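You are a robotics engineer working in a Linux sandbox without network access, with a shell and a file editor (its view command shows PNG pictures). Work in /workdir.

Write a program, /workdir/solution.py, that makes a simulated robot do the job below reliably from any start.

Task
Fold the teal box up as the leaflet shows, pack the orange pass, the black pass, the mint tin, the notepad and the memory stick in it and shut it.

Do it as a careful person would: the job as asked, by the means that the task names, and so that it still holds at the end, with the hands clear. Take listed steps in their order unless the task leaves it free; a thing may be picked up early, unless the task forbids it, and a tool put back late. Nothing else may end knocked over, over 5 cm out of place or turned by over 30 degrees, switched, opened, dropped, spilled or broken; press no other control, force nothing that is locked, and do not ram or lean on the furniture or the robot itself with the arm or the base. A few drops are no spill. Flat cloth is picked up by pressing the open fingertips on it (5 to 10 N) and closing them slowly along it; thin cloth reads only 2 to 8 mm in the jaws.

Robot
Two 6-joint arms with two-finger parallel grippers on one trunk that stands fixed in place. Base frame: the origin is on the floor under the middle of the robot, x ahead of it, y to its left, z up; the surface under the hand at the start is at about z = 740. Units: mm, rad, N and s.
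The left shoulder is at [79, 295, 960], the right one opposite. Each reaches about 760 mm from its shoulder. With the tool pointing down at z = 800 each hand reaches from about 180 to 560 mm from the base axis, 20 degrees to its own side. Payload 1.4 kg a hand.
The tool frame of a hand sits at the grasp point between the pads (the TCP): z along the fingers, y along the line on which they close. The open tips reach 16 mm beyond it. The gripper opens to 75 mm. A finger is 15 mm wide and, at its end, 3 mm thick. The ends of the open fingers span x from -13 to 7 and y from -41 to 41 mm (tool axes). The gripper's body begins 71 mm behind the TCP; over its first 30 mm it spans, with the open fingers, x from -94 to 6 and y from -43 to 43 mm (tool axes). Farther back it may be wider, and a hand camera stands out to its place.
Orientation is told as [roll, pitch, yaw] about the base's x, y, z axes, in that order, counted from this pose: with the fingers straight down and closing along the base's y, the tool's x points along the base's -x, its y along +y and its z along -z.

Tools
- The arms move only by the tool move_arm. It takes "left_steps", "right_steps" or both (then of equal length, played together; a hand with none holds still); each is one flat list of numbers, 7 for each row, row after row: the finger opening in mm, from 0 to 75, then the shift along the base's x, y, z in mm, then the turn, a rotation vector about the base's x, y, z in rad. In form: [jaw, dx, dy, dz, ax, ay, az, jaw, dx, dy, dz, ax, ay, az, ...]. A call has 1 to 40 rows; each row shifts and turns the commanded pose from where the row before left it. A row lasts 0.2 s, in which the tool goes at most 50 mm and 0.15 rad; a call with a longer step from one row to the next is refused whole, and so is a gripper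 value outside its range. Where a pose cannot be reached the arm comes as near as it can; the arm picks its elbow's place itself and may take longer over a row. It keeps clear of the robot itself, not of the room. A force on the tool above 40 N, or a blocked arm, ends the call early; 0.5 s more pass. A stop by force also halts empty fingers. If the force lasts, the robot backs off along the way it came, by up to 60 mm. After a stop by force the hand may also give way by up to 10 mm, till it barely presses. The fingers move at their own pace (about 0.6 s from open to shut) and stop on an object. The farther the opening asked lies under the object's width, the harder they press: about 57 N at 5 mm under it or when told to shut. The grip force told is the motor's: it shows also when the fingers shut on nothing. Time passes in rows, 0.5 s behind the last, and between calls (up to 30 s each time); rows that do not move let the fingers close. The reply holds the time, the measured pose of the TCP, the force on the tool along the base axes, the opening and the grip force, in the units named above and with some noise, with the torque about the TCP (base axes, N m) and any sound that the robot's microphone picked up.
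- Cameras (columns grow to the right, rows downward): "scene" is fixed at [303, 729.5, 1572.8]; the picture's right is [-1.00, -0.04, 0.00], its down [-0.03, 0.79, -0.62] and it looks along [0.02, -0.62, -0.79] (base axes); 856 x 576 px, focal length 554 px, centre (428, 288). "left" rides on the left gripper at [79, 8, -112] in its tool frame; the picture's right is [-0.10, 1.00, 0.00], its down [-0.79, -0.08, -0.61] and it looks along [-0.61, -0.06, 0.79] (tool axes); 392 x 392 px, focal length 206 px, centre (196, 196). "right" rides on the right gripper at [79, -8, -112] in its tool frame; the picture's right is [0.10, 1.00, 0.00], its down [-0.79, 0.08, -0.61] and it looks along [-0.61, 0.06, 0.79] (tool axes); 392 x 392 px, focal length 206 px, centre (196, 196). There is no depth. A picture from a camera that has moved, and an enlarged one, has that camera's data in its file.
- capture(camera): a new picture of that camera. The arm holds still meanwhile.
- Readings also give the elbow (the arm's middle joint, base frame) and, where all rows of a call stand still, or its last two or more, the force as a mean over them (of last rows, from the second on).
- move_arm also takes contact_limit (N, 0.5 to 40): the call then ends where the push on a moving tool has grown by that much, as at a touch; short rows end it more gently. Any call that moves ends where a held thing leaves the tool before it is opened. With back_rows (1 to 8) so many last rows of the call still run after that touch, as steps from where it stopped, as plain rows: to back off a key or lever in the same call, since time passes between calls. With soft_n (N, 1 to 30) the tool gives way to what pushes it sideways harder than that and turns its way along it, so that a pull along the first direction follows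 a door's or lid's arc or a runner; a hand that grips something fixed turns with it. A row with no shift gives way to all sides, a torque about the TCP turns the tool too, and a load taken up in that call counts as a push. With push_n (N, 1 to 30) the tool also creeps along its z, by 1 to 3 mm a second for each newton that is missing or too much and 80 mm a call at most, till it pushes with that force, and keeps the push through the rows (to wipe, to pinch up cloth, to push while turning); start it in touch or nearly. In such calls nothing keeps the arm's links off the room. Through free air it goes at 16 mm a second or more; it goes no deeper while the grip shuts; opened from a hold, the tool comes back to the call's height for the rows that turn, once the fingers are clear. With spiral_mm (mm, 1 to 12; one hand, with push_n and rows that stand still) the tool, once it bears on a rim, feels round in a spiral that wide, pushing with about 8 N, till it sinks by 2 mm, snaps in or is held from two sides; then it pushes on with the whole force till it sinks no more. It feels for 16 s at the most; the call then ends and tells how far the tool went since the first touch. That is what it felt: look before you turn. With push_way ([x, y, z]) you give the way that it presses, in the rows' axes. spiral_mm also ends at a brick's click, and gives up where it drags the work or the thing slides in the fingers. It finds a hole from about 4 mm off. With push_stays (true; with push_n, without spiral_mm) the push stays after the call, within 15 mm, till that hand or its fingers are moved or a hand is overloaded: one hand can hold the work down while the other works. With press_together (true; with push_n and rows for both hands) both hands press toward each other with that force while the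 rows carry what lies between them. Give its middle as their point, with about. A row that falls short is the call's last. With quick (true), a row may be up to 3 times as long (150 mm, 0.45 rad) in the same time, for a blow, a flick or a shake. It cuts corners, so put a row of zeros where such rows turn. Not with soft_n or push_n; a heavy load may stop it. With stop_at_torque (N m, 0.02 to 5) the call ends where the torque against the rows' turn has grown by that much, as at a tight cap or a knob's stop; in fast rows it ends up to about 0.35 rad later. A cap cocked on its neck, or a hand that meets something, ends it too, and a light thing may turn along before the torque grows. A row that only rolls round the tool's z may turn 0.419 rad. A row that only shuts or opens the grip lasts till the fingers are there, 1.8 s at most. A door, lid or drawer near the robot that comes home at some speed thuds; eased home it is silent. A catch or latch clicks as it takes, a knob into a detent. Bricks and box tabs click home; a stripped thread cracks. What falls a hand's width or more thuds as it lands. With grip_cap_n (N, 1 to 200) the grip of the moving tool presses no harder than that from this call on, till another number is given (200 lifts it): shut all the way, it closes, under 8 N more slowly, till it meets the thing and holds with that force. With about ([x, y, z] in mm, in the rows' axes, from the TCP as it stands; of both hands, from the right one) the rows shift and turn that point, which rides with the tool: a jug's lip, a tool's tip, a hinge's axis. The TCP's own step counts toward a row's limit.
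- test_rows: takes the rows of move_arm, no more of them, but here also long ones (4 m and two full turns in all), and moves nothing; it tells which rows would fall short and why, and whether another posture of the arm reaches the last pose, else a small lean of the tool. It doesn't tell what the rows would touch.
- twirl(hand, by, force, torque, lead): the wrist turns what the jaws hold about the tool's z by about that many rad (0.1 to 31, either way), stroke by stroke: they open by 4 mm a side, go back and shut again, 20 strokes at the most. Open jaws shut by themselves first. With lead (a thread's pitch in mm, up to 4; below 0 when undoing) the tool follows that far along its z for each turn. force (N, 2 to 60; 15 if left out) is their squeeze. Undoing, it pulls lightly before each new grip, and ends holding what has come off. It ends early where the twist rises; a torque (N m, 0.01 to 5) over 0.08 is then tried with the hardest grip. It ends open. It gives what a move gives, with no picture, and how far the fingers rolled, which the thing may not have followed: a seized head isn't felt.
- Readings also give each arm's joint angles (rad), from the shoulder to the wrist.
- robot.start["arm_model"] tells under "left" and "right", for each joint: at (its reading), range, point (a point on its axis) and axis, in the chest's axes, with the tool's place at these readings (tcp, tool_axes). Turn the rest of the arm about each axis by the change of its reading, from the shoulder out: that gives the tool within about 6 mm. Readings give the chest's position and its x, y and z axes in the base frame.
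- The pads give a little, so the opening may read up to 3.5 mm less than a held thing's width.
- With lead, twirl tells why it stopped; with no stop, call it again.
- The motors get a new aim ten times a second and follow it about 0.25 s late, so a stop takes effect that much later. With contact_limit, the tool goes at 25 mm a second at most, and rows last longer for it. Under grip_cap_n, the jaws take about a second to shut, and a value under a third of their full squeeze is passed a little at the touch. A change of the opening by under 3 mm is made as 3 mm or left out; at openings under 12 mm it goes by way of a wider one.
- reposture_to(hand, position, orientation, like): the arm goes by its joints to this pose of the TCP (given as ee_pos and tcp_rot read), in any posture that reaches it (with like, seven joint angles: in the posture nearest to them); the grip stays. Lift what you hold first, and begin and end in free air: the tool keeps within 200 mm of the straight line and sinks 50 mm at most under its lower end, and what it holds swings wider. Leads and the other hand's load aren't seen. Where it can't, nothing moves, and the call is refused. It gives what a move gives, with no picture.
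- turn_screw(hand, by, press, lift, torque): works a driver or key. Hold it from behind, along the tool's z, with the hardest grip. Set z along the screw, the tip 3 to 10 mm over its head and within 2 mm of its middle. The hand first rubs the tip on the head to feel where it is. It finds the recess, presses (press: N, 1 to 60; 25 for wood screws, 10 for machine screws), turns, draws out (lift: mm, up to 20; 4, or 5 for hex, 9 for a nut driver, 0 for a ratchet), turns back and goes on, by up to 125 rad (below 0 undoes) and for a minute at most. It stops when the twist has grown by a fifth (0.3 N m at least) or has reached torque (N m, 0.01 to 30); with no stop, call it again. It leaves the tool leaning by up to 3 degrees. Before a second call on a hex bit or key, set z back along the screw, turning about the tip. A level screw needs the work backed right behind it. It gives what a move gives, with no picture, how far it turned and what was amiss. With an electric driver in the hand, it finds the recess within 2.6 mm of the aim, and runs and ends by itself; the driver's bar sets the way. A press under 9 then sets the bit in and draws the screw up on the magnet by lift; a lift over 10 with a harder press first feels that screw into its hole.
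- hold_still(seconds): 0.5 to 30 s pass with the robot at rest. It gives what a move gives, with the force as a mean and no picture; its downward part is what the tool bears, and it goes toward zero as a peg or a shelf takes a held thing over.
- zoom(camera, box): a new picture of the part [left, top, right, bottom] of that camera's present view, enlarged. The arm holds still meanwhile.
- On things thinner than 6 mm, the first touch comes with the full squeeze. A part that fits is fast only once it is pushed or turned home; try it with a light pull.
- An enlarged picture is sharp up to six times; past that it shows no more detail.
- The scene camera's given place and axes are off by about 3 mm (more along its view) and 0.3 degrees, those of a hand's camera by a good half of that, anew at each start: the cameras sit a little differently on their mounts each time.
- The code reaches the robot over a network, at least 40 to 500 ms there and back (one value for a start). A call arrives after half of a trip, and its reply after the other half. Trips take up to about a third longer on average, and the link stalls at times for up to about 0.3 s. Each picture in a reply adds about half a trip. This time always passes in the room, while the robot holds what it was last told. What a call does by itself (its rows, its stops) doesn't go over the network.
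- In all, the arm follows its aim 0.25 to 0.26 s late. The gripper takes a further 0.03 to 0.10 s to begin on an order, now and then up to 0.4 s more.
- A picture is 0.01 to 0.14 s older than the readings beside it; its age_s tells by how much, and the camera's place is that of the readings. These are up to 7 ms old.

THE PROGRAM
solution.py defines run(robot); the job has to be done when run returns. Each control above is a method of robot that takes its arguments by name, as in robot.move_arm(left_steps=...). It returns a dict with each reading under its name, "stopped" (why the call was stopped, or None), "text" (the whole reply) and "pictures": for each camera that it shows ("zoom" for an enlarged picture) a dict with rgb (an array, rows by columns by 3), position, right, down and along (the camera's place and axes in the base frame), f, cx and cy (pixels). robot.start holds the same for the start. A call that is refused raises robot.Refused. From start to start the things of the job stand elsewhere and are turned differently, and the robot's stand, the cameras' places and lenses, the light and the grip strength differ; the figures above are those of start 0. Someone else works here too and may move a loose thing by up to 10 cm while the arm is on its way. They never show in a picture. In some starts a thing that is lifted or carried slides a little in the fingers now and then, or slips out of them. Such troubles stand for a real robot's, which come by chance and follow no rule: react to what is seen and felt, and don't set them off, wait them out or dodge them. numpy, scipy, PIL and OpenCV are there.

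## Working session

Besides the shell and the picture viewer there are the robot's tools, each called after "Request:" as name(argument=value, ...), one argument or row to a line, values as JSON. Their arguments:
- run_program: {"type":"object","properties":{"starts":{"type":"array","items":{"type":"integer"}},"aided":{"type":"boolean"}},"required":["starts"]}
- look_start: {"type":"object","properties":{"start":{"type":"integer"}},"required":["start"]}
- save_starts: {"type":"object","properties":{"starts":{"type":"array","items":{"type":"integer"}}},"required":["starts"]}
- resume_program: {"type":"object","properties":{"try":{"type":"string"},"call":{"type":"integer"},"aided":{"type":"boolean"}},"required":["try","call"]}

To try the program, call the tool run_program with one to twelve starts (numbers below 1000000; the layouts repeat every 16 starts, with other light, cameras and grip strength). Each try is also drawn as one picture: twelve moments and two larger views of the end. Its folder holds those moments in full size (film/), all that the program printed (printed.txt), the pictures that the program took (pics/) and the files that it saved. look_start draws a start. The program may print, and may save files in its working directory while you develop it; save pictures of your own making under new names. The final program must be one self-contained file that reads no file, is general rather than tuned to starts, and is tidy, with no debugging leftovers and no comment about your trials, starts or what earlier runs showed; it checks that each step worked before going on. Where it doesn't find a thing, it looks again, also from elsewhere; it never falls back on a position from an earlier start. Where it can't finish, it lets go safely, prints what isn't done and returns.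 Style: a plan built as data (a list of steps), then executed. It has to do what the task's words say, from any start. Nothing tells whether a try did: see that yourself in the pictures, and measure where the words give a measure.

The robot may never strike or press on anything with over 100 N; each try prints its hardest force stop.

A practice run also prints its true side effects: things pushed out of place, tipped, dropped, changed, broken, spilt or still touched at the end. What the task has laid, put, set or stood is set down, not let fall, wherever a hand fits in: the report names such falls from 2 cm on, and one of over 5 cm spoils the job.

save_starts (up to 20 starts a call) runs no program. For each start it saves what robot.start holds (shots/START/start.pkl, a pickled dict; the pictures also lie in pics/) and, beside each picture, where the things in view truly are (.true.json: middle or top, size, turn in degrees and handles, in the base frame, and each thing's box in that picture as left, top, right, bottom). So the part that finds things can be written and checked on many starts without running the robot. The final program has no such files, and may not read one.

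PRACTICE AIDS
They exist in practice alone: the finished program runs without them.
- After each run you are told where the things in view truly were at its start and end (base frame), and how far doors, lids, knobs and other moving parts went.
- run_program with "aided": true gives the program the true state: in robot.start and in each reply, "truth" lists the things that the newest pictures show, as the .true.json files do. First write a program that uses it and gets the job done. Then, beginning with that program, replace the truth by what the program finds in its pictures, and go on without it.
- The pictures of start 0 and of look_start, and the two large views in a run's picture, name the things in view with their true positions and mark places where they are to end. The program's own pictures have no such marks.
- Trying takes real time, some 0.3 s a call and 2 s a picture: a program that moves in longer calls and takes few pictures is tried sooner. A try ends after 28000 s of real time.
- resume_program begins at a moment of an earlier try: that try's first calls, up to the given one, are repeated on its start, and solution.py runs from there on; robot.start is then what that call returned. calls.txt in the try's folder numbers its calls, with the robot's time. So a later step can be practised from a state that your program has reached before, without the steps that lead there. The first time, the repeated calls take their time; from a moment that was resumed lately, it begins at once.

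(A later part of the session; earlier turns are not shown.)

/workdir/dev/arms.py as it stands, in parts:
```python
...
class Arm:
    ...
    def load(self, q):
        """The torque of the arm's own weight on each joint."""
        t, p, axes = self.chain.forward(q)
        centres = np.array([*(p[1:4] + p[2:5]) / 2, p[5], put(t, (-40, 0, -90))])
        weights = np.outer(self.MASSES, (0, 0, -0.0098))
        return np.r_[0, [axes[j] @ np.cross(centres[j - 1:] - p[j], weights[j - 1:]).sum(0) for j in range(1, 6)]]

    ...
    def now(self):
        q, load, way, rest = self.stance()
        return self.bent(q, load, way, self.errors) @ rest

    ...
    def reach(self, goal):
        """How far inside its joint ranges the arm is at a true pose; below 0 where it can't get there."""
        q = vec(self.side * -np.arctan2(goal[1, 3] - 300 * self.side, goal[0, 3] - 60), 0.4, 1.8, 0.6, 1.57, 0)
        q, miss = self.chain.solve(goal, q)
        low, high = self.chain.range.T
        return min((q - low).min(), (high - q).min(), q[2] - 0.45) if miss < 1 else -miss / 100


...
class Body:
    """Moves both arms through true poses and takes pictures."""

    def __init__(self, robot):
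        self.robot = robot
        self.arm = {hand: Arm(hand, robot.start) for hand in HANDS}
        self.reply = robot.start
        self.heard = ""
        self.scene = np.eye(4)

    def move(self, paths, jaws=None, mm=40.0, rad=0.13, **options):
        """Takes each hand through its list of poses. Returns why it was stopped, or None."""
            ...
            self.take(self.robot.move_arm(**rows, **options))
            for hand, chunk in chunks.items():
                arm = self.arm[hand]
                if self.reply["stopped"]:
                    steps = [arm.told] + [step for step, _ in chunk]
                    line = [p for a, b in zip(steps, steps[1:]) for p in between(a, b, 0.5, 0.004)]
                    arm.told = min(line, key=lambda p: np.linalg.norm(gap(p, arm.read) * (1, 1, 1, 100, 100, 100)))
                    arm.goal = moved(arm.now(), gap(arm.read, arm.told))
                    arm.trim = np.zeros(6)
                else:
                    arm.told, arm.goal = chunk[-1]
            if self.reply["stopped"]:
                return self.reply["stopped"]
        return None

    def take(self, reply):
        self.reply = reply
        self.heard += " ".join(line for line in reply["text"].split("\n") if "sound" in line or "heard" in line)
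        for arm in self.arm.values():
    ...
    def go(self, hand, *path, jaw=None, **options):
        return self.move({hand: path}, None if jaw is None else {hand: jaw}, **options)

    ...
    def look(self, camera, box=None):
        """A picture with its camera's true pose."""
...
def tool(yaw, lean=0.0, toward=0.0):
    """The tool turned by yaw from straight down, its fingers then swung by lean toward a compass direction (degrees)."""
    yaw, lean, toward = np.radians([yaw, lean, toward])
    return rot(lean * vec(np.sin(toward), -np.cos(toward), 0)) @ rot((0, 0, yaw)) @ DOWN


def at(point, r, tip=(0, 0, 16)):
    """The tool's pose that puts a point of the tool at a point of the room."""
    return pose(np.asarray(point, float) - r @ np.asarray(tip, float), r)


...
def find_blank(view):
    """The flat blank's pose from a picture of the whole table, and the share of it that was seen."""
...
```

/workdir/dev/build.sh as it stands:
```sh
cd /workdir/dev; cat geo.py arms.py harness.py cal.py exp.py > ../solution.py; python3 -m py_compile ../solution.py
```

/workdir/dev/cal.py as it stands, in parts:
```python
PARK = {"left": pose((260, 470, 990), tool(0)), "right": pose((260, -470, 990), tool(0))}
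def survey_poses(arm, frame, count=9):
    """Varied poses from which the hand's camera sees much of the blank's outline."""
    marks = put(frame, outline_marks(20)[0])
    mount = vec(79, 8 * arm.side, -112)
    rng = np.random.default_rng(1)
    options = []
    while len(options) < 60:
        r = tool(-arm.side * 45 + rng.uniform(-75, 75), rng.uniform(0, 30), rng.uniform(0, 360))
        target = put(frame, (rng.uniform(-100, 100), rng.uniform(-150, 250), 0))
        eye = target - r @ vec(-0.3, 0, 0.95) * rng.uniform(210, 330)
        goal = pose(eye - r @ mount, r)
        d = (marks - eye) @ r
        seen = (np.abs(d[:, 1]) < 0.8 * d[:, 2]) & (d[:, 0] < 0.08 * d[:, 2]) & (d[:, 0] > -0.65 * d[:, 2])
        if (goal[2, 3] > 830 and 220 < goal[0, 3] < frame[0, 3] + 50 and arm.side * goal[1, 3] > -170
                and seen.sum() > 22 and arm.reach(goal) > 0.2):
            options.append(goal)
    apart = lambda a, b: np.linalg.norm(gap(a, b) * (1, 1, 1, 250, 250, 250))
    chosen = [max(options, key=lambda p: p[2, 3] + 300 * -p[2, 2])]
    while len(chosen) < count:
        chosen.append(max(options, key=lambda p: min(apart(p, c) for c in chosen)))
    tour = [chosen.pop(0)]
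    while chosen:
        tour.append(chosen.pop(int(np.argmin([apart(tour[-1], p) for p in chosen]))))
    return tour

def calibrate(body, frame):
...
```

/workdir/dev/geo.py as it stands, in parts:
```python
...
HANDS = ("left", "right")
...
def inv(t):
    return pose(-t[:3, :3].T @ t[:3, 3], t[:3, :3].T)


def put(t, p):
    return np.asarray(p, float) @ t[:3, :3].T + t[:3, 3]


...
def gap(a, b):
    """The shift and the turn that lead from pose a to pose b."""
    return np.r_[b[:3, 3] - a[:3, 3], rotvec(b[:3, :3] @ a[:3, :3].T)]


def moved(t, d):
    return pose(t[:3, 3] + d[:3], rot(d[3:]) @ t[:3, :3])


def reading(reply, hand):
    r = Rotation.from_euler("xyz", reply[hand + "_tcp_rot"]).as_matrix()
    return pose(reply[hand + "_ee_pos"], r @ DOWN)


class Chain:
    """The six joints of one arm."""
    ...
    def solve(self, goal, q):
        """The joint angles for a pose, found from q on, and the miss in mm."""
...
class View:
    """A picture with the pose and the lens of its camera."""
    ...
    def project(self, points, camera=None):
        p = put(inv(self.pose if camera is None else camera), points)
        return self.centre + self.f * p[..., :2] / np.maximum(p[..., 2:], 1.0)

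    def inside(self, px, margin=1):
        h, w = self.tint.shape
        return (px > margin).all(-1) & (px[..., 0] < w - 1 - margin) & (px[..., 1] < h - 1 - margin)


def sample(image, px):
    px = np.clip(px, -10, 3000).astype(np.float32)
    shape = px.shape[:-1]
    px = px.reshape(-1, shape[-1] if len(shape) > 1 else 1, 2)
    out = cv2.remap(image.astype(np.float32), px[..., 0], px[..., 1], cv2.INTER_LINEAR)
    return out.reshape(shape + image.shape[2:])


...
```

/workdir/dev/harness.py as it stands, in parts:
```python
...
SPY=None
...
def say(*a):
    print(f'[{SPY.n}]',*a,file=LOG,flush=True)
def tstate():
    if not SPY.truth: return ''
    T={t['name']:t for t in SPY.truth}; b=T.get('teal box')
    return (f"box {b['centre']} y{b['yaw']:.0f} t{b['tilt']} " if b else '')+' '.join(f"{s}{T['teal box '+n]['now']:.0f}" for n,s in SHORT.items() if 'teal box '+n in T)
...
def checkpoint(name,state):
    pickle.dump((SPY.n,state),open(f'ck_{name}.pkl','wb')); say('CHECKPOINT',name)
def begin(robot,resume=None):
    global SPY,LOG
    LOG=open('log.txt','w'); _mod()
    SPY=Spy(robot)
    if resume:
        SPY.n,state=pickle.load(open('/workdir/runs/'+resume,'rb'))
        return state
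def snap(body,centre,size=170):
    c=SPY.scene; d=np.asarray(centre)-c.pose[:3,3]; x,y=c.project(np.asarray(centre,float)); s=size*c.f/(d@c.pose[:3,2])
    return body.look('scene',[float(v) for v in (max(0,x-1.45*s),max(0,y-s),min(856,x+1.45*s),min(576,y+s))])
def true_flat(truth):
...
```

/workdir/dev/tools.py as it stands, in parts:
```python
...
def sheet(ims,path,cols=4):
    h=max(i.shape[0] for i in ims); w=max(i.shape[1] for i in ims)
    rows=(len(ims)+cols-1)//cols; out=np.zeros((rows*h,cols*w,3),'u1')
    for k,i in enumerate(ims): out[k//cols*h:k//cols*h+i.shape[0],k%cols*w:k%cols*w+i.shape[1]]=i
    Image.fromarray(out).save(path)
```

```bash
cd /workdir/dev; cat > calls.py <<'E'
import sys,pickle,glob,numpy as np
from geo import *
np.set_printoptions(precision=1,suppress=True,linewidth=200)
d=glob.glob(f'/workdir/runs/{sys.argv[1]}*')[0]
a,b=(int(sys.argv[2]),int(sys.argv[3])) if len(sys.argv)>3 else (0,9999)
for n,name,kw,r in pickle.load(open(d+'/calls.pkl','rb')):
    if not a<=n<=b or name in('capture','zoom'): continue
    s=f"{n} t{r.get('clock')}"
    for h in HANDS:
        if h+'_steps' in kw:
            R=np.array(kw[h+'_steps']).reshape(-1,7)
            s+=f" {h[0].upper()}x{len(R)} d{R[:,1:4].sum(0)} ->{np.array(r[h+'_ee_pos'])} F{np.array(r[h+'_contact_force'])} w{r[h+'_grip_width']} q{np.round(np.degrees(r[h+'_joint angles']))[Chain.USED].astype(int)}"
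    extra=[l for l in r['text'].split('\n') if not l.startswith(('left_','right_','clock','chest')) and 'joints allow' not in l]
    print(s,*extra)
E
python3 calls.py 006 15 64 | cut -c1-330
```

```text
15 t21.4 Lx9 d[-66.2 -31.1  15.8] ->[363.2 208.  905.4] F[ 5.  -2.7  0.6] w74.9 q[ 28  15 107  52 108 -11]
17 t24.1 Lx9 d[ 64.3  82.5 -46.1] ->[424.5 290.7 859.9] F[-5.1 -2.4 -0.9] w74.9 q[ -5  18 112  41  63 -91]
19 t27.4 Lx11 d[ -53.6 -421.2   -9.7] ->[ 371.6 -129.3  852. ] F[-6.4  9.8 -1.2] w74.9 q[ 58  56  51  56  91 -46]
21 t31.8 Lx16 d[-111.   600.3  140.7] ->[260.1 467.8 989.8] F[1.8 0.6 0.7] w74.9 q[-34   5  97  78  91 -34]
22 t35.1 Rx11 d[ 62.4 402.  -52.8] ->[322.2 -68.3 939.4] F[-3.9 -4.5 -1.6] w74.9 q[ 48  27  82  72  97 -26]
24 t36.9 Rx4 d[-23.2 131.9 -73.6] ->[301.6  60.2 863. ] F[-1.8 -7.9 -1.3] w74.9 q[ 66  38  84  46 116   2]
26 t39.0 Rx6 d[110.5 -19.9  30.2] ->[410.3  40.4 890.9] F[3.8 3.3 0.4] w74.9 q[42 32 87 31 84  2]
28 t41.2 Rx6 d[ -36.6 -207.5  -14.6] ->[ 376.9 -162.9  878. ] F[ 2.2 -0.2  1. ] w74.9 q[ 11  15 115  33  64   3]
30 t43.3 Rx6 d[-37.7 101.4  38.1] ->[336.  -64.5 915.7] F[-5.3 -5.  -1.3] w74.9 q[38 30 81 72 97 50]
32 t45.2 Rx5 d[-12.3 171.8 -10.7] ->[325.7 109.8 907.6] F[-2.  -5.5 -0.8] w74.9 q[ 58  28  89  37 107  77]
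34 t47.3 Rx6 d[ 94.4 -30.7 -27.4] ->[420.1  78.8 879.5] F[-6.8 -3.6 -0.8] w74.9 q[35 55 53 59 67 61]
36 t49.9 Rx19 d[-26.4  64.5  27.3] ->[411.8 100.3 893.4] F[-2.  -2.3  0.3] w74.9 q[43 69 17 78 77 20] right hand out of reach, approached as far as the arm can: row 8 (row 8: the arm can't take that pose from this posture; short by 7.0 mm and 0.122 rad)
38 t51.1 Rx8 d[  81.1 -307.5  -42.4] ->[414.   88.3 892.7] F[ 0.1 -0.2  0.5] w74.9 q[42 69 17 80 76 19] right hand out of reach, approached as far as the arm can: row 1 (row 1: the arm can't take that pose from this posture; short by 30.0 mm and 0.07 rad)
40 t56.2 Rx16 d[-215.  -311.7  125.9] ->[ 202.4 -224.9 1019.1] F[-1.2  1.4 -3. ] w74.9 q[ 14 -33 119  86  92 100]
41 t59.6 Lx14 d[ 169.4 -464.3 -148. ] ->[431.   21.  848.2] F[-6.9  4.7 -0.4] w0.0 q[37 69 27 86 90 -5] left hand out of reach, approached as far as the arm can: row 14 (row 14: joint 4 at its end (1 is at the shoulder); short by 16.0 mm and 0.087 rad)
42 t60.9 Lx2 d[ 12.9 -11.  -73.9] ->[442.7  10.2 770. ] F[ 9.2 -6.4 -1.5] w0.0 q[37 65 52 59 90 -4]
43 t61.7 Lx1 d[ 2.8 -7.4 -0.7] ->[447.4   2.5 774.5] F[-7.8  7.5  0. ] w0.0 q[38 67 48 60 90 -4]
44 t62.5 Lx1 d[-6.6  2.3 -4.2] ->[437.7   6.7 762.3] F[ 9.4 -7.6 -2.4] w0.0 q[38 66 52 58 90 -4]
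45 t63.4 Lx1 d[ 6.8 -2.3  5.4] ->[447.6   0.4 775.5] F[-4.2  3.3  0. ] w0.0 q[38 67 48 60 90 -4]
46 t64.7 Lx3 d[ -0.   -0.1 -15.1] ->[446.7   0.4 761.8] F[ 6.3 -5.2 -1.5] w0.0 q[38 68 48 59 90 -4]
47 t65.9 Lx3 d[-2.8  7.8 82.6] ->[441.3   9.5 834.3] F[ 1.2 -1.5 -1.6] w0.0 q[38 62 43 70 90 -4]
48 t68.0 Lx7 d[-95.1 -43.1  -0.3] ->[347.4 -33.5 836.5] F[-1.6  3.1  0.2] w0.0 q[ 57  37  90  37 104 -32]
49 t69.0 Lx2 d[ -0.6  -0.7 -68.2] ->[347.8 -35.3 774.2] F[ 1.  -0.2  2.4] w0.0 q[ 58  44  94  26 104 -32]
50 t69.9 Lx1 d[-0.9 -5.1 -4.9] ->[346.6 -36.  766.4] F[-2.   3.4  0.5] w0.0 q[ 58  45  94  25 104 -32]
51 t70.7 Lx1 d[0.1 0.  1.2] ->[346.6 -37.7 767.3] F[-0.1  2.4 -0.3] w0.0 q[ 58  45  94  25 104 -32]
52 t71.5 Lx1 d[0.1 0.  0.5] ->[346.6 -37.7 767.4] F[-0.1  1.5  0.2] w0.0 q[ 58  45  94  25 104 -32]
53 t72.7 Lx3 d[ -0.1  -0.1 -15.1] ->[347.9 -39.2 760.3] F[-0.6  0.7  2.9] w0.0 q[ 58  47  94  24 104 -32]
54 t74.0 Lx3 d[ 1.3  5.8 86.5] ->[347.5 -31.2 834.9] F[ 2.6 -3.9 -1.9] w0.0 q[ 57  37  91  37 104 -32]
55 t76.2 Lx8 d[ 82.7 100.3  -2.6] ->[431.4  67.2 836.1] F[-1.7  1.2  0.8] w0.0 q[ 30  25 113   9  82 -10]
56 t77.2 Lx2 d[ -0.4  -0.3 -68.4] ->[431.1  66.3 771. ] F[-1.9  1.8  2.9] w0.0 q[ 30  34 117  -6  82  -9]
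57 t78.0 Lx1 d[-0.6 -5.1 -4.7] ->[428.4  64.  763.4] F[0.2 1.6 1.1] w0.0 q[ 30  35 117  -6  82  -9]
58 t78.8 Lx1 d[0.8 0.  1.4] ->[428.8  64.1 764.2] F[-1.1  0.5 -0.4] w0.0 q[ 30  35 117  -6  82  -9]
59 t79.7 Lx1 d[0.5 0.  0.7] ->[430.7  63.  765.3] F[-2.5  0.4  0.7] w0.0 q[ 30  35 117  -6  82  -9]
60 t80.9 Lx3 d[ -0.1  -0.1 -15.1] ->[434.3  61.  759.4] F[-2.3  1.9  3.8] w0.0 q[ 30  37 117  -8  82  -9]
61 t82.1 Lx3 d[-0.2  5.4 86.1] ->[429.7  66.6 832.1] F[-0.5 -1.  -2.1] w0.0 q[ 30  25 113   8  82  -9]
62 t85.2 Lx12 d[-170.2  417.8  157. ] ->[258.4 483.1 993.9] F[-4.5 -3.  -3.9] w0.0 q[-39   4  97  75  88 -36]
63 t88.5 Rx14 d[ 181.5  478.8 -149.7] ->[357.6 174.3 892.3] F[-2.  -2.9  0.8] w0.0 q[ 54  69  17  84  91 103] right hand out of reach, approached as far as the arm can: row 12 (row 12: the arm can't take that pose from this posture; short by 14.0 mm and 0.017 rad)
64 t89.6 Rx2 d[  0.1   1.5 -68. ] ->[354.6 170.9 884. ] F[ 3.   4.8 -1. ] w0.0 q[ 54  69  19  83  90 103] right hand out of reach, approached as far as the arm can: row 1 (row 1: joint 4 at its end (1 is at the shoulder); short by 22.0 mm and 0.087 rad)
```

```bash
cd /workdir/dev
cat > /tmp/t.py <<'E'
import sys,time; sys.path.insert(0,'/workdir/dev')
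from tools import *
ims=[]
for s in range(16):
    st=pickle.load(open(f'/workdir/shots/{s}/start.pkl','rb')); v=View(st['pictures']['scene'])
    y,x=np.meshgrid(np.arange(750,-750,-3.5),np.arange(1000,50,-3.5))
    px=v.project(np.dstack([x,y,0*x+740])); im=(sample(v.rgb,px)*v.inside(px)[...,None]).astype('u1')
    for X in range(100,1000,100):
        r=int((1000-X)/3.5); cv2.line(im,(0,r),(428,r),(255,0,0),1); cv2.putText(im,str(X),(0,r-1),0,.35,(255,255,0),1)
    for Y in (-600,-300,0,300,600):
        c=int((750-Y)/3.5); cv2.line(im,(c,0),(c,300),(0,0,255),1)
    cv2.putText(im,str(s),(390,25),0,.8,(255,255,0),2)
    ims.append(im)
sheet(ims,'/tmp/a.png')
E
python3 /tmp/t.py
```

```text
(no output)
```

View /tmp/a.png

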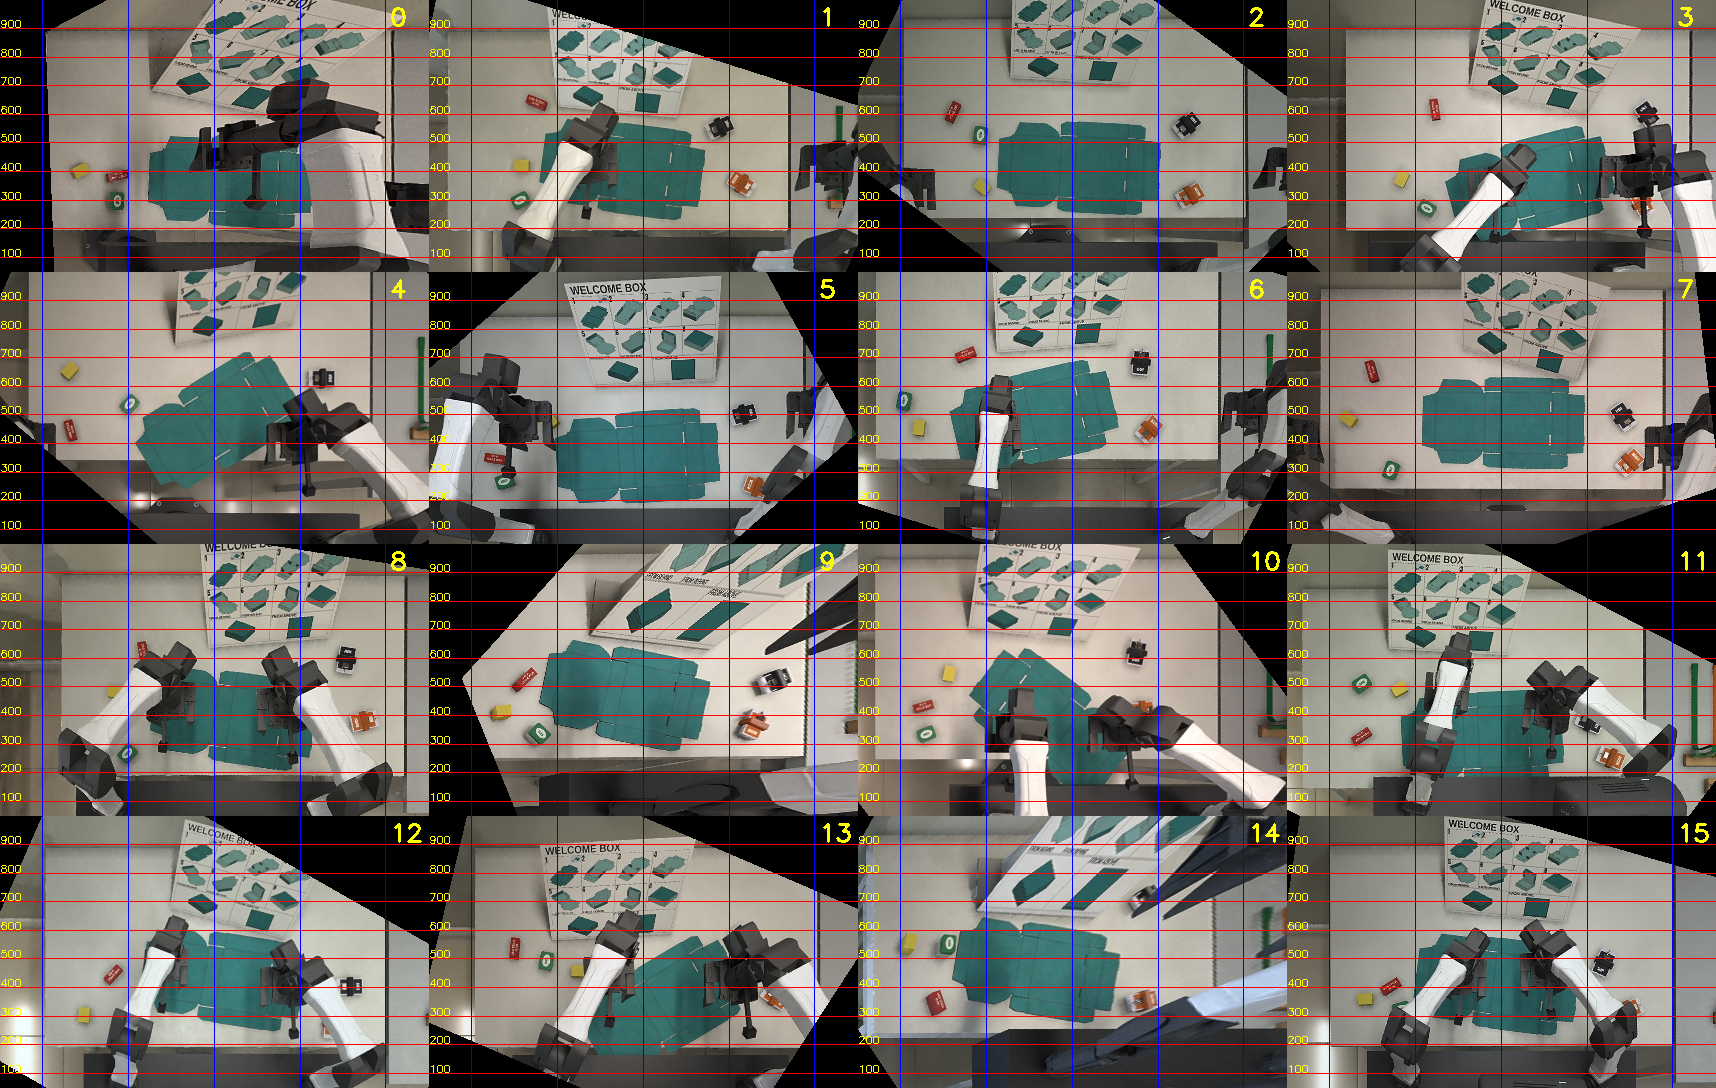

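```bash
cd /workdir/dev; cat > /tmp/t.py <<'E'
import sys,time; sys.path.insert(0,'/workdir/dev')
from tools import *
st=pickle.load(open('/workdir/shots/9/start.pkl','rb'))
L=pickle.load(open('/workdir/runs/006_start9/calls.pkl','rb'))
for h,end in (('left',40),('right',35)):
    ch=Chain(st['arm_model'][h]); told=reading(st,h); q=ch.at; qr=ch.at
    for n,name,kw,r in L:
        if n>end: break
        if h+'_steps' in kw:
            for row in np.array(kw[h+'_steps']).reshape(-1,7):
                told=moved(told,row[1:]); q0=q; q,_=ch.solve(told,q)
            qm,_=ch.solve(reading(r,h),q)
            print(n,h[0],'lastrow',np.degrees(q-q0).round(1),'err',np.degrees(q-qm).round(2),gap(reading(r,h),told)[:3].round(1))
E
python3 /tmp/t.py
```

```text
1 l lastrow [0. 0. 0. 0. 0. 0.] err [-0.04  0.16 -0.39  0.35 -0.37 -0.43] [ 0.7 -0.3  0.9]
3 l lastrow [ 2.8  4.9 -6.4  1.3 -0.5 -4. ] err [ 0.    0.7  -1.07  0.53 -0.33 -0.55] [ 1.7 -2.  -0.1]
5 l lastrow [-1.   0.9  1.  -5.1 -0.6  5.5] err [-0.32  0.34  0.48 -0.58 -0.35  0.41] [ 0.1  1.5 -4.6]
7 l lastrow [ 4.4  3.6 -5.7  2.6  4.5  7.5] err [-0.06  0.31 -0.41  0.46  0.31  0.23] [ 0.7  1.1 -0.9]
9 l lastrow [ 0.  -4.5  4.1  1.9  1.2  6.6] err [-0.11 -0.34  0.65 -0.06  0.14  0.39] [-1.   2.7 -1.2]
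11 l lastrow [ -0.8  10.2 -15.4   8.4  -5.3   1.1] err [-0.08  0.32 -0.34  0.2  -0.35  0.37] [ 0.1 -0.5 -0.6]
13 l lastrow [-6.  -0.5  0.1  0.2 -3.  -8.3] err [-0.65 -0.5   0.07  0.48 -0.72 -0.62] [-1.1  2.6  3.4]
15 l lastrow [ 3.8 -0.3  1.2  0.5  4.8 -1.1] err [ 0.31 -0.5   0.57  0.04  0.32  0.07] [-2.7  0.4  0.6]
17 l lastrow [-3.5  3.7 -3.5  4.  -4.6 -9.9] err [-0.16  0.21 -0.27  0.32 -0.29 -0.44] [ 0.3  0.2 -0. ]
19 l lastrow [  3.3   9.9 -18.    9.1   1.7   1.7] err [ 0.14  1.   -1.51  0.99  0.19  0.19] [-0.4 -1.  -1.8]
21 l lastrow [-7.5  4.3 -6.5  3.1  0.7 -1. ] err [-0.24  0.59 -0.83  0.57  0.18 -0.25] [0.  2.2 1.1]
1 r lastrow [-6.3  4.1 -4.5  0.3  0.1 -6.2] err [-0.22  0.93 -1.34  0.88 -0.47 -0.1 ] [ 2.  -1.   1.5]
22 r lastrow [ 4.2  6.2 -7.7  1.6  0.6 -2.5] err [-0.12  0.56  0.03 -0.36  0.34 -0.4 ] [ 2.2 -0.4 -3.3]
24 r lastrow [ 4.2  4.6 -2.  -4.8  5.9  6.6] err [ 0.31  0.23 -0.17 -0.41  0.41  0.44] [-0.4  2.9 -0.5]
26 r lastrow [-3.9  0.5 -1.  -1.5 -5.8  0.9] err [ 0.07  0.2  -0.56 -0.08 -0.14  0.29] [1.4 2.8 1.8]
28 r lastrow [-6.6 -1.   2.2  2.5 -3.2 -1.7] err [-0.4  -0.34  0.56 -0.1  -0.59 -0.34] [-1.8 -1.4  0.1]
30 r lastrow [ 3.5  5.8 -9.7  9.9  3.2  7.6] err [ 0.1   0.74 -1.22  0.82  0.16  0.44] [1.3 1.6 0.5]
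32 r lastrow [ 3.9  1.1  0.9 -7.2  4.   4.7] err [ 0.02 -0.09  0.59 -0.45  0.04 -0.17] [-0.7 -1.  -2. ]
34 r lastrow [ -3.1   7.5 -11.2   7.7  -6.   -2.8] err [-0.12  0.25 -0.05  0.26 -0.34  0.06] [-0.7 -0.7 -1.4]
```

```bash
cd /workdir/dev; python3 - <<'E'
s=open('arms.py').read()
s=s.replace('''                    arm.trim = np.zeros(6)
                else:
                    arm.told, arm.goal = chunk[-1]
            if self.reply["stopped"]:
                return self.reply["stopped"]
''','''                    arm.trim = np.zeros(6)
                elif hand + " hand out of reach" in self.reply["text"]:
                    arm.told, arm.goal, arm.trim = arm.read, arm.now(), np.zeros(6)
                else:
                    arm.told, arm.goal = chunk[-1]
            if self.reply["stopped"] or "out of reach" in self.reply["text"]:
                say("STOP", self.reply["stopped"], [l for l in self.reply["text"].split("\\n") if "out of reach" in l])
                return self.reply["stopped"] or "out of reach"
''')
s=s.replace("q[2] - 0.45)","q[2] - 0.6)")
open('arms.py','w').write(s)
s=open('cal.py').read()
s=s.replace("arm.reach(goal) > 0.2","arm.reach(goal) > 0.3")
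s+='''
def bearing(arm, p):
    return np.degrees(np.arctan2(p[1] - 300 * arm.side, p[0] - 60))
'''
open('cal.py','w').write(s)
E
cat > exp.py <<'E'

def main(robot):
    begin(robot)
    body=Body(SPY)
    body.move({h:[PARK[h]] for h in HANDS})
    v=SPY.scene=body.look('scene'); f,sc=find_blank(v); frame=true_flat(SPY.truth)
    calibrate(body,frame)
    checkpoint('cal',(body,frame,v))
    L,R=body.arm['left'],body.arm['right']
    P=lambda *p: put(frame,p)
    tip=lambda a,t=(0,0,16): put(inv(frame)@a.now(),t)
    az=bearing(L,P(10,70,0)); r=tool(az,30,az)
    body.go('left',at(P(10,70,80),r),at(P(10,70,15),r),jaw=0)
    body.go('left',at(P(10,70,-8),r),mm=6)
    say('hold',tip(L),L.force)
    r=frame[:3,:3]@tool(90,15,0); t=(-2,37.5,16)
    W=lambda th,rad: at(P(-106.6-rad*np.cos(np.radians(th)),-30,1.5+rad*np.sin(np.radians(th))),r,t)
    body.go('right',at(P(-166,-30,90),r,t),at(P(-166,-30,12),r,t),jaw=75)
    body.go('right',at(P(-166,-30,-3),r,t),mm=5)
    say('down',tip(R,t),R.force); snap(body,P(-130,-30,20),100); body.look('right')
    body.go('right',at(P(-153,-30,-2),r,t),mm=4)
    say('in',tip(R,t),R.force,tstate())
    for th in (5,10,20,30,45,60):
        body.go('right',W(th,47),mm=4); say(th,tip(R,t),R.force,tstate())
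    snap(body,P(-130,-30,20),100); body.look('right')
    for th in (60,75,90,105,120,135):
        body.go('right',*[W(a,42) for a in range(45,th+1,15)],mm=6); say(th,tip(R,t),R.force,tstate())
        body.go('right',*[W(a,44) for a in range(th,44,-15)],W(30,60),mm=8); say('  back',tip(R,t),R.force,tstate())
    SPY.hold_still(seconds=10); say(tstate()); snap(body,P(-130,-30,20),100)
E
sh build.sh
```

```text
(no output)
```

Request:
run_program(
  starts=[0],
  aided=true,
)

```text
start 0: the program ran to its end; ended at 93 s after 69 calls; force stops 0; side effects: welcome is still touched; picture: runs/007_start0/film.png
truly, at the start (base frame, mm): teal box middle [365.0, -128.0, 741.0], turned -2.0 degrees; orange pass middle [271.0, -389.0, 748.0], turned -129.0 degrees; teal box inside top [365.0, -126.0, 743.0], turned -2.0 degrees; black pass middle [449.0, -418.0, 748.0], turned 164.0 degrees; mint tin middle [298.0, 353.0, 749.0], turned -4.0 degrees; notepad middle [403.0, 476.0, 749.0], turned -64.0 degrees; memory stick middle [384.0, 349.0, 749.0], turned 103.0 degrees; teal box lid flap middle [379.0, 212.0, 741.0], turned to 0.0 degrees (shut 90.0, open 0.0); teal box lid middle [374.0, 104.0, 741.0], turned to 0.0 degrees (shut 90.0, open 0.0); teal box right lid wing middle [497.0, 102.0, 741.0], turned to 0.0 degrees (shut 90.0, open 0.0); teal box left lid wing middle [252.0, 112.0, 741.0], turned to 0.0 degrees (shut 90.0, open 0.0); teal box left side middle [232.0, -122.0, 741.0], turned to 0.0 degrees (shut 90.0, open 0.0); teal box left back ear middle [237.0, -5.0, 741.0], turned to 0.0 degrees (shut 90.0, open 0.0); teal box back wall middle [370.0, -9.0, 741.0], turned to -0.0 degrees (shut 90.0, open 0.0); teal box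 left front ear middle [227.0, -239.0, 741.0], turned to -0.0 degrees (shut 90.0, open 0.0); teal box right back ear middle [502.0, -16.0, 741.0], turned to 0.0 degrees (shut 90.0, open 0.0)
truly, at the end (base frame, mm): teal box middle [367.0, -131.0, 741.0], turned -2.0 degrees; orange pass middle [271.0, -389.0, 748.0], turned -129.0 degrees; teal box inside top [367.0, -129.0, 743.0], turned -2.0 degrees; black pass middle [449.0, -418.0, 748.0], turned 164.0 degrees; mint tin middle [298.0, 353.0, 749.0], turned -4.0 degrees; notepad middle [403.0, 476.0, 749.0], turned -64.0 degrees; memory stick middle [384.0, 349.0, 749.0], turned 103.0 degrees; teal box back wall middle [372.0, -12.0, 741.0], turned to 0.0 degrees (shut 90.0, open 0.0); teal box left side middle [234.0, -125.0, 742.0], turned to 0.0 degrees (shut 90.0, open 0.0); teal box left front ear middle [229.0, -242.0, 742.0], turned to -0.0 degrees (shut 90.0, open 0.0); teal box right back ear middle [505.0, -19.0, 742.0], turned to 0.0 degrees (shut 90.0, open 0.0); teal box left back ear middle [239.0, -8.0, 742.0], turned to 0.0 degrees (shut 90.0, open 0.0); teal box right side middle [500.0, -136.0, 742.0], turned to 0.0 degrees (shut 90.0, open 0.0); teal box front wall middle [362.0, -249.0, 741.0], turned to -0.0 degrees (shut 90.0, open 0.0); teal box lid middle [377.0, 100.0, 741.0], turned to -0.0 degrees (shut 90.0, open 0.0); teal box wall top middle [361.0, -279.0, 741.0], turned to 0.0 degrees (shut 90.0, open 0.0)
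truly, parts that move: teal box lid flap turns from 90 (shut) to 0 (open) degrees: 0 at the start, 0 to 0 on the way, 0 at the end; teal box lid turns from 90 (shut) to 0 (open) degrees: 0 at the start, 0 to 0 on the way, -0 at the end; teal box right lid wing turns from 90 (shut) to 0 (open) degrees: 0 at the start, 0 to 0 on the way, 0 at the end; teal box left lid wing turns from 90 (shut) to 0 (open) degrees: 0 at the start, 0 to 0 on the way, 0 at the end; teal box left side turns from 90 (shut) to 0 (open) degrees: 0 at the start, 0 to 0 on the way, 0 at the end; teal box left back ear turns from 90 (shut) to 0 (open) degrees: 0 at the start, 0 to 0 on the way, 0 at the end; teal box back wall turns from 90 (shut) to 0 (open) degrees: -0 at the start, -0 to -0 on the way, 0 at the end; teal box left front ear turns from 90 (shut) to 0 (open) degrees: -0 at the start, -0 to -0 on the way, -0 at the end
```

```bash
cd /workdir; cat runs/007*/log.txt; cat > dev/pics.py <<'E'
import sys,glob,os
from tools import *
d=glob.glob(f'/workdir/runs/{sys.argv[1]}*')[0]
a=int(sys.argv[2]); b=int(sys.argv[3]) if len(sys.argv)>3 else 9999
cols=int(sys.argv[4]) if len(sys.argv)>4 else 3
kinds=sys.argv[5].split(',') if len(sys.argv)>5 else ['zoom','scene','left','right']
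ims=[]
for f in sorted(glob.glob(d+'/pics/*.png'),key=lambda f:int(os.path.basename(f).split('_')[0])):
    n,k=os.path.basename(f)[:-4].split('_')
    if a<=int(n)<=b and k in kinds:
        im=np.array(Image.open(f).convert('RGB')); im=(255*(im/255.)**.7).astype('u1')
        im=cv2.resize(im,(int(im.shape[1]*340/im.shape[0]),340),interpolation=cv2.INTER_AREA); cv2.putText(im,n,(3,18),0,.6,(255,0,0),2); ims.append(im)
sheet(ims[:12],'/tmp/a.png',cols); print(len(ims))
E
cd dev; python3 pics.py 007 41
```

```text
[20] left [0.2 0.2 0.4 0.3 0.3 0.3 0.2 0.3 0.3] [-0.1 -0.3 -0.3  0.1 -0.1  0.8  0.1  0.  -1.3 -0.5  0.5  0.  -2.   0.3  0.6 -1.4 -0.2 -0.1  0.1 -0.1 -0.3]
[39] right [0.3 0.4 0.3 0.2 0.4 0.3 0.3 0.3 0.2] [-0.9  0.4 -0.  -1.5 -1.2  2.4 -1.4 -2.4  0.  -1.8 -1.1 -0.2 -1.1 -0.  -0.1  1.1  1.4  0.1 -0.1 -0.5 -0.4]
[40] CHECKPOINT cal
[42] hold [13.2 66.8  5.9] [-1.9  3.1  5.1]
[43] STOP None ["right hand out of reach, approached as far as the arm can: row 13 (row 13: the arm would meet the robot's body; short by 5.0 mm and 0.0 rad)"]
[44] STOP None ["right hand out of reach, approached as far as the arm can: row 1 (row 1: the arm would meet the robot's body; short by 5.0 mm and 0.0 rad)"]
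[44] down [-163.9  -27.    60.2] [1.3 0.3 2.2]
[47] STOP None ["right hand out of reach, approached as far as the arm can: row 3 (row 3: the arm would meet the robot's body; short by 4.0 mm and 0.0 rad)"]
[47] in [-160.5  -27.3   56.2] [0.9 0.8 4.2] box [367.0, -130.0, 741.0] y-2 t0 Ls0 Rs0 Lf0 Lb0 Rb0 F-0 T-0 B0 Lid-0
[48] 5 [-156.7  -32.4    3.5] [-0.9 -0.1  1.4] box [367.0, -130.0, 741.0] y-2 t0 Ls0 Rs0 Lf0 Lb0 Rb0 F0 T-0 B0 Lid-0
[49] 10 [-157.9  -34.4    4.6] [-0.1  0.5 -4. ] box [367.0, -130.0, 741.0] y-2 t0 Ls0 Rs0 Lf0 Lb0 Rb0 F-0 T-0 B0 Lid-0
[50] 20 [-156.5  -35.1   12.7] [ 0.  -0.3 -3.8] box [367.0, -130.0, 741.0] y-2 t0 Ls0 Rs0 Lf0 Lb0 Rb0 F-0 T-0 B0 Lid-0
[51] 30 [-152.7  -34.6   19.6] [-0.7 -0.4 -1.2] box [367.0, -130.0, 741.0] y-2 t0 Ls0 Rs0 Lf0 Lb0 Rb0 F-0 T-0 B0 Lid-0
[52] 45 [-146.   -35.3   29. ] [-0.8  0.2 -1.7] box [367.0, -130.0, 741.0] y-2 t0 Ls0 Rs0 Lf0 Lb0 Rb0 F-0 T-0 B0 Lid-0
[53] STOP None ['right hand out of reach, approached as far as the arm can: row 4 (row 4: the arm would meet the other arm; short by 3.0 mm and 0.0 rad)']
[53] 60 [-142.8  -34.2   32.3] [-0.7 -0.2 -1. ] box [367.0, -131.0, 741.0] y-2 t0 Ls0 Rs0 Lf0 Lb0 Rb0 F-0 T-0 B0 Lid-0
[56] STOP None ['right hand out of reach, approached as far as the arm can: row 1 (row 1: the arm would meet the other arm; short by 4.0 mm and 0.017 rad)']
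[56] 60 [-142.8  -34.2   32.3] [-0.4  0.7  0. ] box [367.0, -131.0, 741.0] y-2 t0 Ls0 Rs0 Lf0 Lb0 Rb0 F-0 T0 B0 Lid-0
[57] STOP None ['right hand out of reach, approached as far as the arm can: row 1 (row 1: the arm would meet the other arm; short by 5.0 mm and 0.0 rad)']
[57]   back [-142.8  -34.2   32.3] [-0.6  0.4 -0.5] box [367.0, -131.0, 741.0] y-2 t0 Ls0 Rs0 Lf0 Lb0 Rb0 F-0 T0 B0 Lid-0
[58] STOP None ['right hand out of reach, approached as far as the arm can: row 1 (row 1: the arm would meet the other arm; short by 4.0 mm and 0.017 rad)']
[58] 75 [-142.8  -34.2   32.3] [-0.4  0.1 -0.6] box [367.0, -131.0, 741.0] y-2 t0 Ls0 Rs0 Lf0 Lb0 Rb0 F-0 T0 B0 Lid-0
[59] STOP None ['right hand out of reach, approached as far as the arm can: row 1 (row 1: the arm would meet the other arm; short by 6.0 mm and 0.0 rad)']
[59]   back [-142.8  -34.2   32.3] [ 0.4 -0.7 -1.6] box [367.0, -131.0, 741.0] y-2 t0 Ls0 Rs0 Lf0 Lb0 Rb0 F-0 T0 B0 Lid-0
[60] STOP None ['right hand out of reach, approached as far as the arm can: row 1 (row 1: the arm would meet the other arm; short by 4.0 mm and 0.017 rad)']
[60] 90 [-142.8  -34.2   32.3] [-0.1  0.1 -0.9] box [367.0, -131.0, 741.0] y-2 t0 Ls0 Rs0 Lf0 Lb0 Rb0 F-0 T0 B0 Lid-0
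[61] STOP None ['right hand out of reach, approached as far as the arm can: row 1 (row 1: the arm would meet the other arm; short by 7.0 mm and 0.0 rad)']
[61]   back [-142.8  -34.2   32.3] [-0.5  0.1 -1. ] box [367.0, -131.0, 741.0] y-2 t0 Ls0 Rs0 Lf0 Lb0 Rb0 F-0 T0 B0 Lid-0
[62] STOP None ['right hand out of reach, approached as far as the arm can: row 1 (row 1: the arm would meet the other arm; short by 4.0 mm and 0.017 rad)']
[62] 105 [-142.8  -34.2   32.3] [-1.2  0.  -0.6] box [367.0, -131.0, 741.0] y-2 t0 Ls0 Rs0 Lf0 Lb0 Rb0 F-0 T0 B0 Lid-0
[63] STOP None ['right hand out of reach, approached as far as the arm can: row 1 (row 1: the arm would meet the other arm; short by 6.0 mm and 0.0 rad)']
[63]   back [-142.8  -34.2   32.3] [ 0.2  0.  -1.1] box [367.0, -131.0, 741.0] y-2 t0 Ls0 Rs0 Lf0 Lb0 Rb0 F-0 T0 B0 Lid-0
[64] STOP None ['right hand out of reach, approached as far as the arm can: row 1 (row 1: the arm would meet the other arm; short by 4.0 mm and 0.017 rad)']
[64] 120 [-142.8  -34.2   32.3] [ 0.1 -0.3 -0.8] box [367.0, -131.0, 741.0] y-2 t0 Ls0 Rs0 Lf0 Lb0 Rb0 F-0 T0 B0 Lid-0
[65] STOP None ['right hand out of reach, approached as far as the arm can: row 1 (row 1: the arm would meet the other arm; short by 6.0 mm and 0.0 rad)']
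[65]   back [-142.8  -34.2   32.3] [-0.3  0.8 -1.3] box [367.0, -131.0, 741.0] y-2 t0 Ls0 Rs0 Lf0 Lb0 Rb0 F-0 T0 B0 Lid-0
[66] STOP None ['right hand out of reach, approached as far as the arm can: row 1 (row 1: the arm would meet the other arm; short by 4.0 mm and 0.017 rad)']
[66] 135 [-142.8  -34.2   32.3] [-1.   0.7 -1.1] box [367.0, -131.0, 741.0] y-2 t0 Ls0 Rs0 Lf0 Lb0 Rb0 F-0 T0 B0 Lid-0
[67] STOP None ['right hand out of reach, approached as far as the arm can: row 1 (row 1: the arm would meet the other arm; short by 7.0 mm and 0.0 rad)']
[67]   back [-142.8  -34.2   32.3] [-0.5 -0.7 -1.1] box [367.0, -131.0, 741.0] y-2 t0 Ls0 Rs0 Lf0 Lb0 Rb0 F-0 T0 B0 Lid-0
[68] box [367.0, -131.0, 741.0] y-2 t0 Ls0 Rs0 Lf-0 Lb0 Rb0 F-0 T0 B0 Lid-0
8
```

View /tmp/a.png

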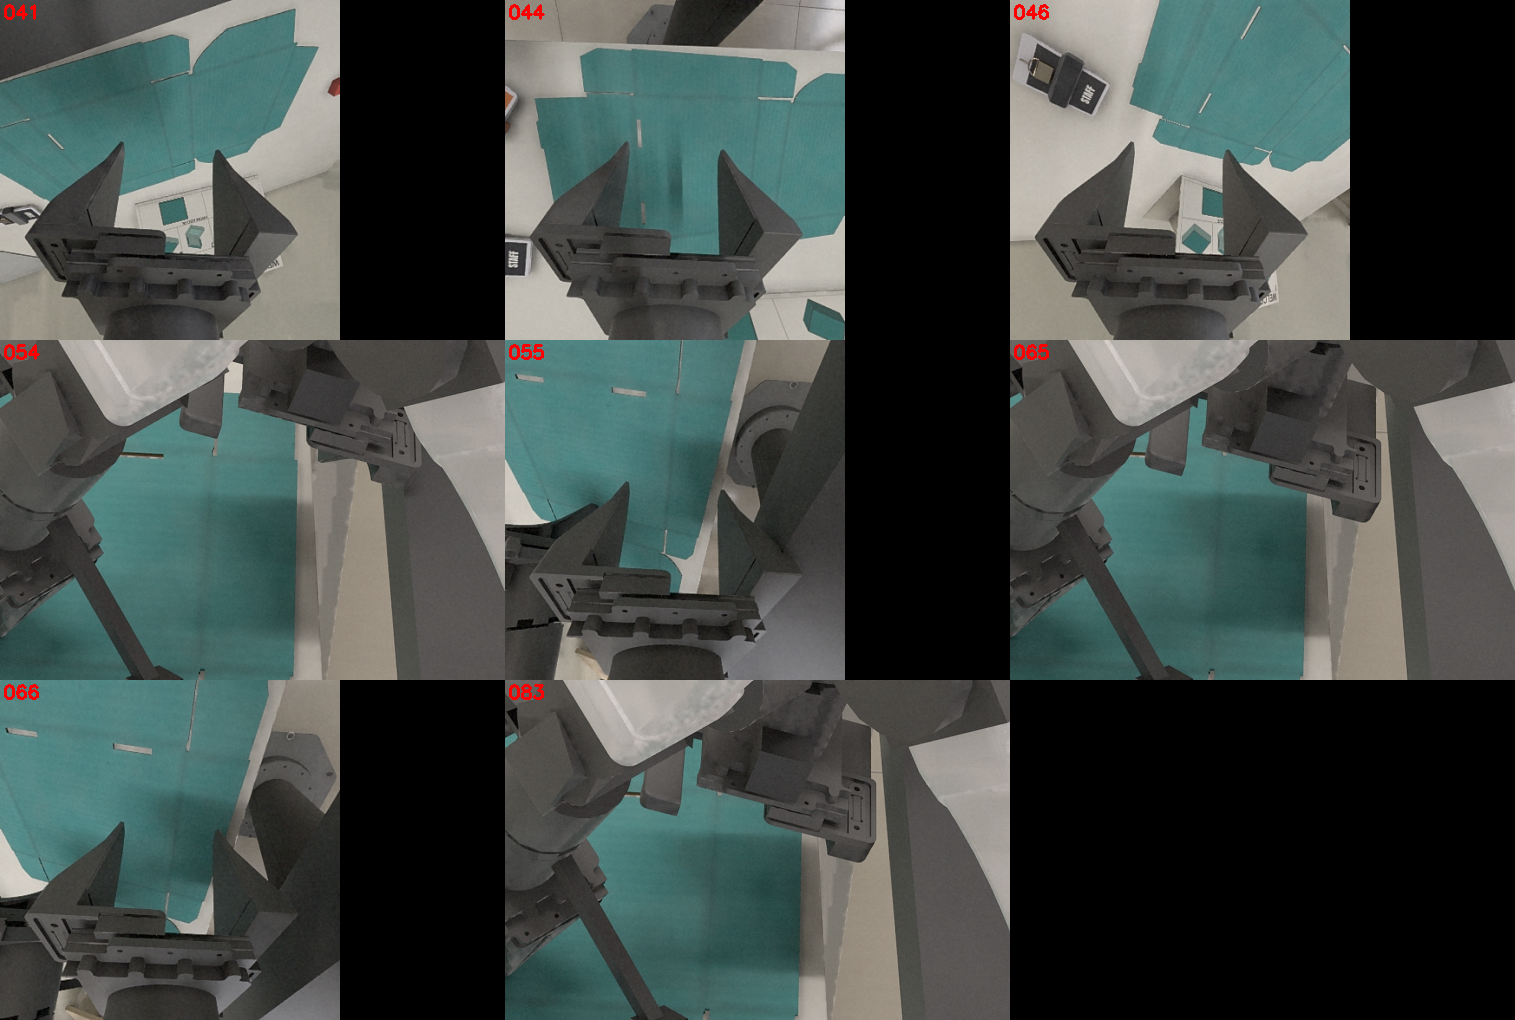

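```bash
cd /workdir/dev
python3 - <<'E'
s=open('harness.py').read()
s=s.replace('''            return r
        return call''','''            for k,p in r.get('pictures',{}).items():
                cv2.imwrite(f'm_{self.n}_{k}.jpg',np.asarray(p['rgb'])[...,::-1])
            return r
        return call''')
open('harness.py','w').write(s)
s=open('pics.py').read()
s=s.replace("d+'/pics/*.png'","d+'/m_*.jpg'").replace("split('_')[0]","split('_')[1]").replace("n,k=os","_,n,k=os")
open('pics.py','w').write(s)
s=open('arms.py').read()
s=s.replace('''[l for l in self.reply["text"].split("\\n") if "out of reach" in l])''','''[l[:5]+l[l.find("can:")+4:] for l in self.reply["text"].split("\\n") if "out of reach" in l])''')
open('arms.py','w').write(s)
E
cat > exp.py <<'E'

def main(robot):
    body,frame,v=begin(robot,'007_start0/ck_cal.pkl'); SPY.scene=v; body.robot=SPY
    L,R=body.arm['left'],body.arm['right']
    P=lambda *p: put(frame,p)
    tip=lambda a,t=(0,0,16): put(inv(frame)@a.now(),t)
    fl=lambda: ' '.join(w for w in tstate().split() if w.startswith(('Fl','Lid','B')))
    az=bearing(R,P(0,170,0)); r=tool(az,25,az)
    body.go('right',at(P(0,170,80),r),at(P(0,170,15),r),jaw=0)
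    body.go('right',at(P(0,170,-8),r),mm=6)
    say('hold',tip(R),R.force)
    r=frame[:3,:3]@tool(0,25,-90); t=(-2,-3,16)
    W=lambda th,rad: at(P(0,317.7+rad*np.cos(np.radians(th)),1.5+rad*np.sin(np.radians(th))),r,t)
    body.go('left',at(P(0,370,90),r,t),at(P(0,370,12),r,t),jaw=0)
    body.go('left',at(P(0,370,-3),r,t),mm=5)
    say('down',tip(L,t),L.force); snap(body,P(0,340,20),70)
    body.go('left',at(P(0,355,-2),r,t),mm=4)
    say('in',tip(L,t),L.force,tstate())
    for th in (5,10,20,30,45,60):
        body.go('left',W(th,37),mm=4); say(th,tip(L,t),L.force,fl())
        if th in (10,30,60): snap(body,P(0,340,20),70)
    for th in (60,75,90,105,120,135):
        body.go('left',*[W(a,33) for a in range(45,th+1,15)],mm=6); say(th,tip(L,t),L.force,fl())
        body.go('left',*[W(a,35) for a in range(th,44,-15)],W(30,55),mm=8); say('  back',fl())
    SPY.hold_still(seconds=10); say(tstate()); snap(body,P(0,340,20),70)
E
sh build.sh; tail -32 ../runs/007_start0/calls.txt | head -5
```

```text
38 48.8 s move_arm
39 48.9 s capture
40 51.3 s move_arm
41 55.1 s move_arm
42 56.5 s move_arm
```

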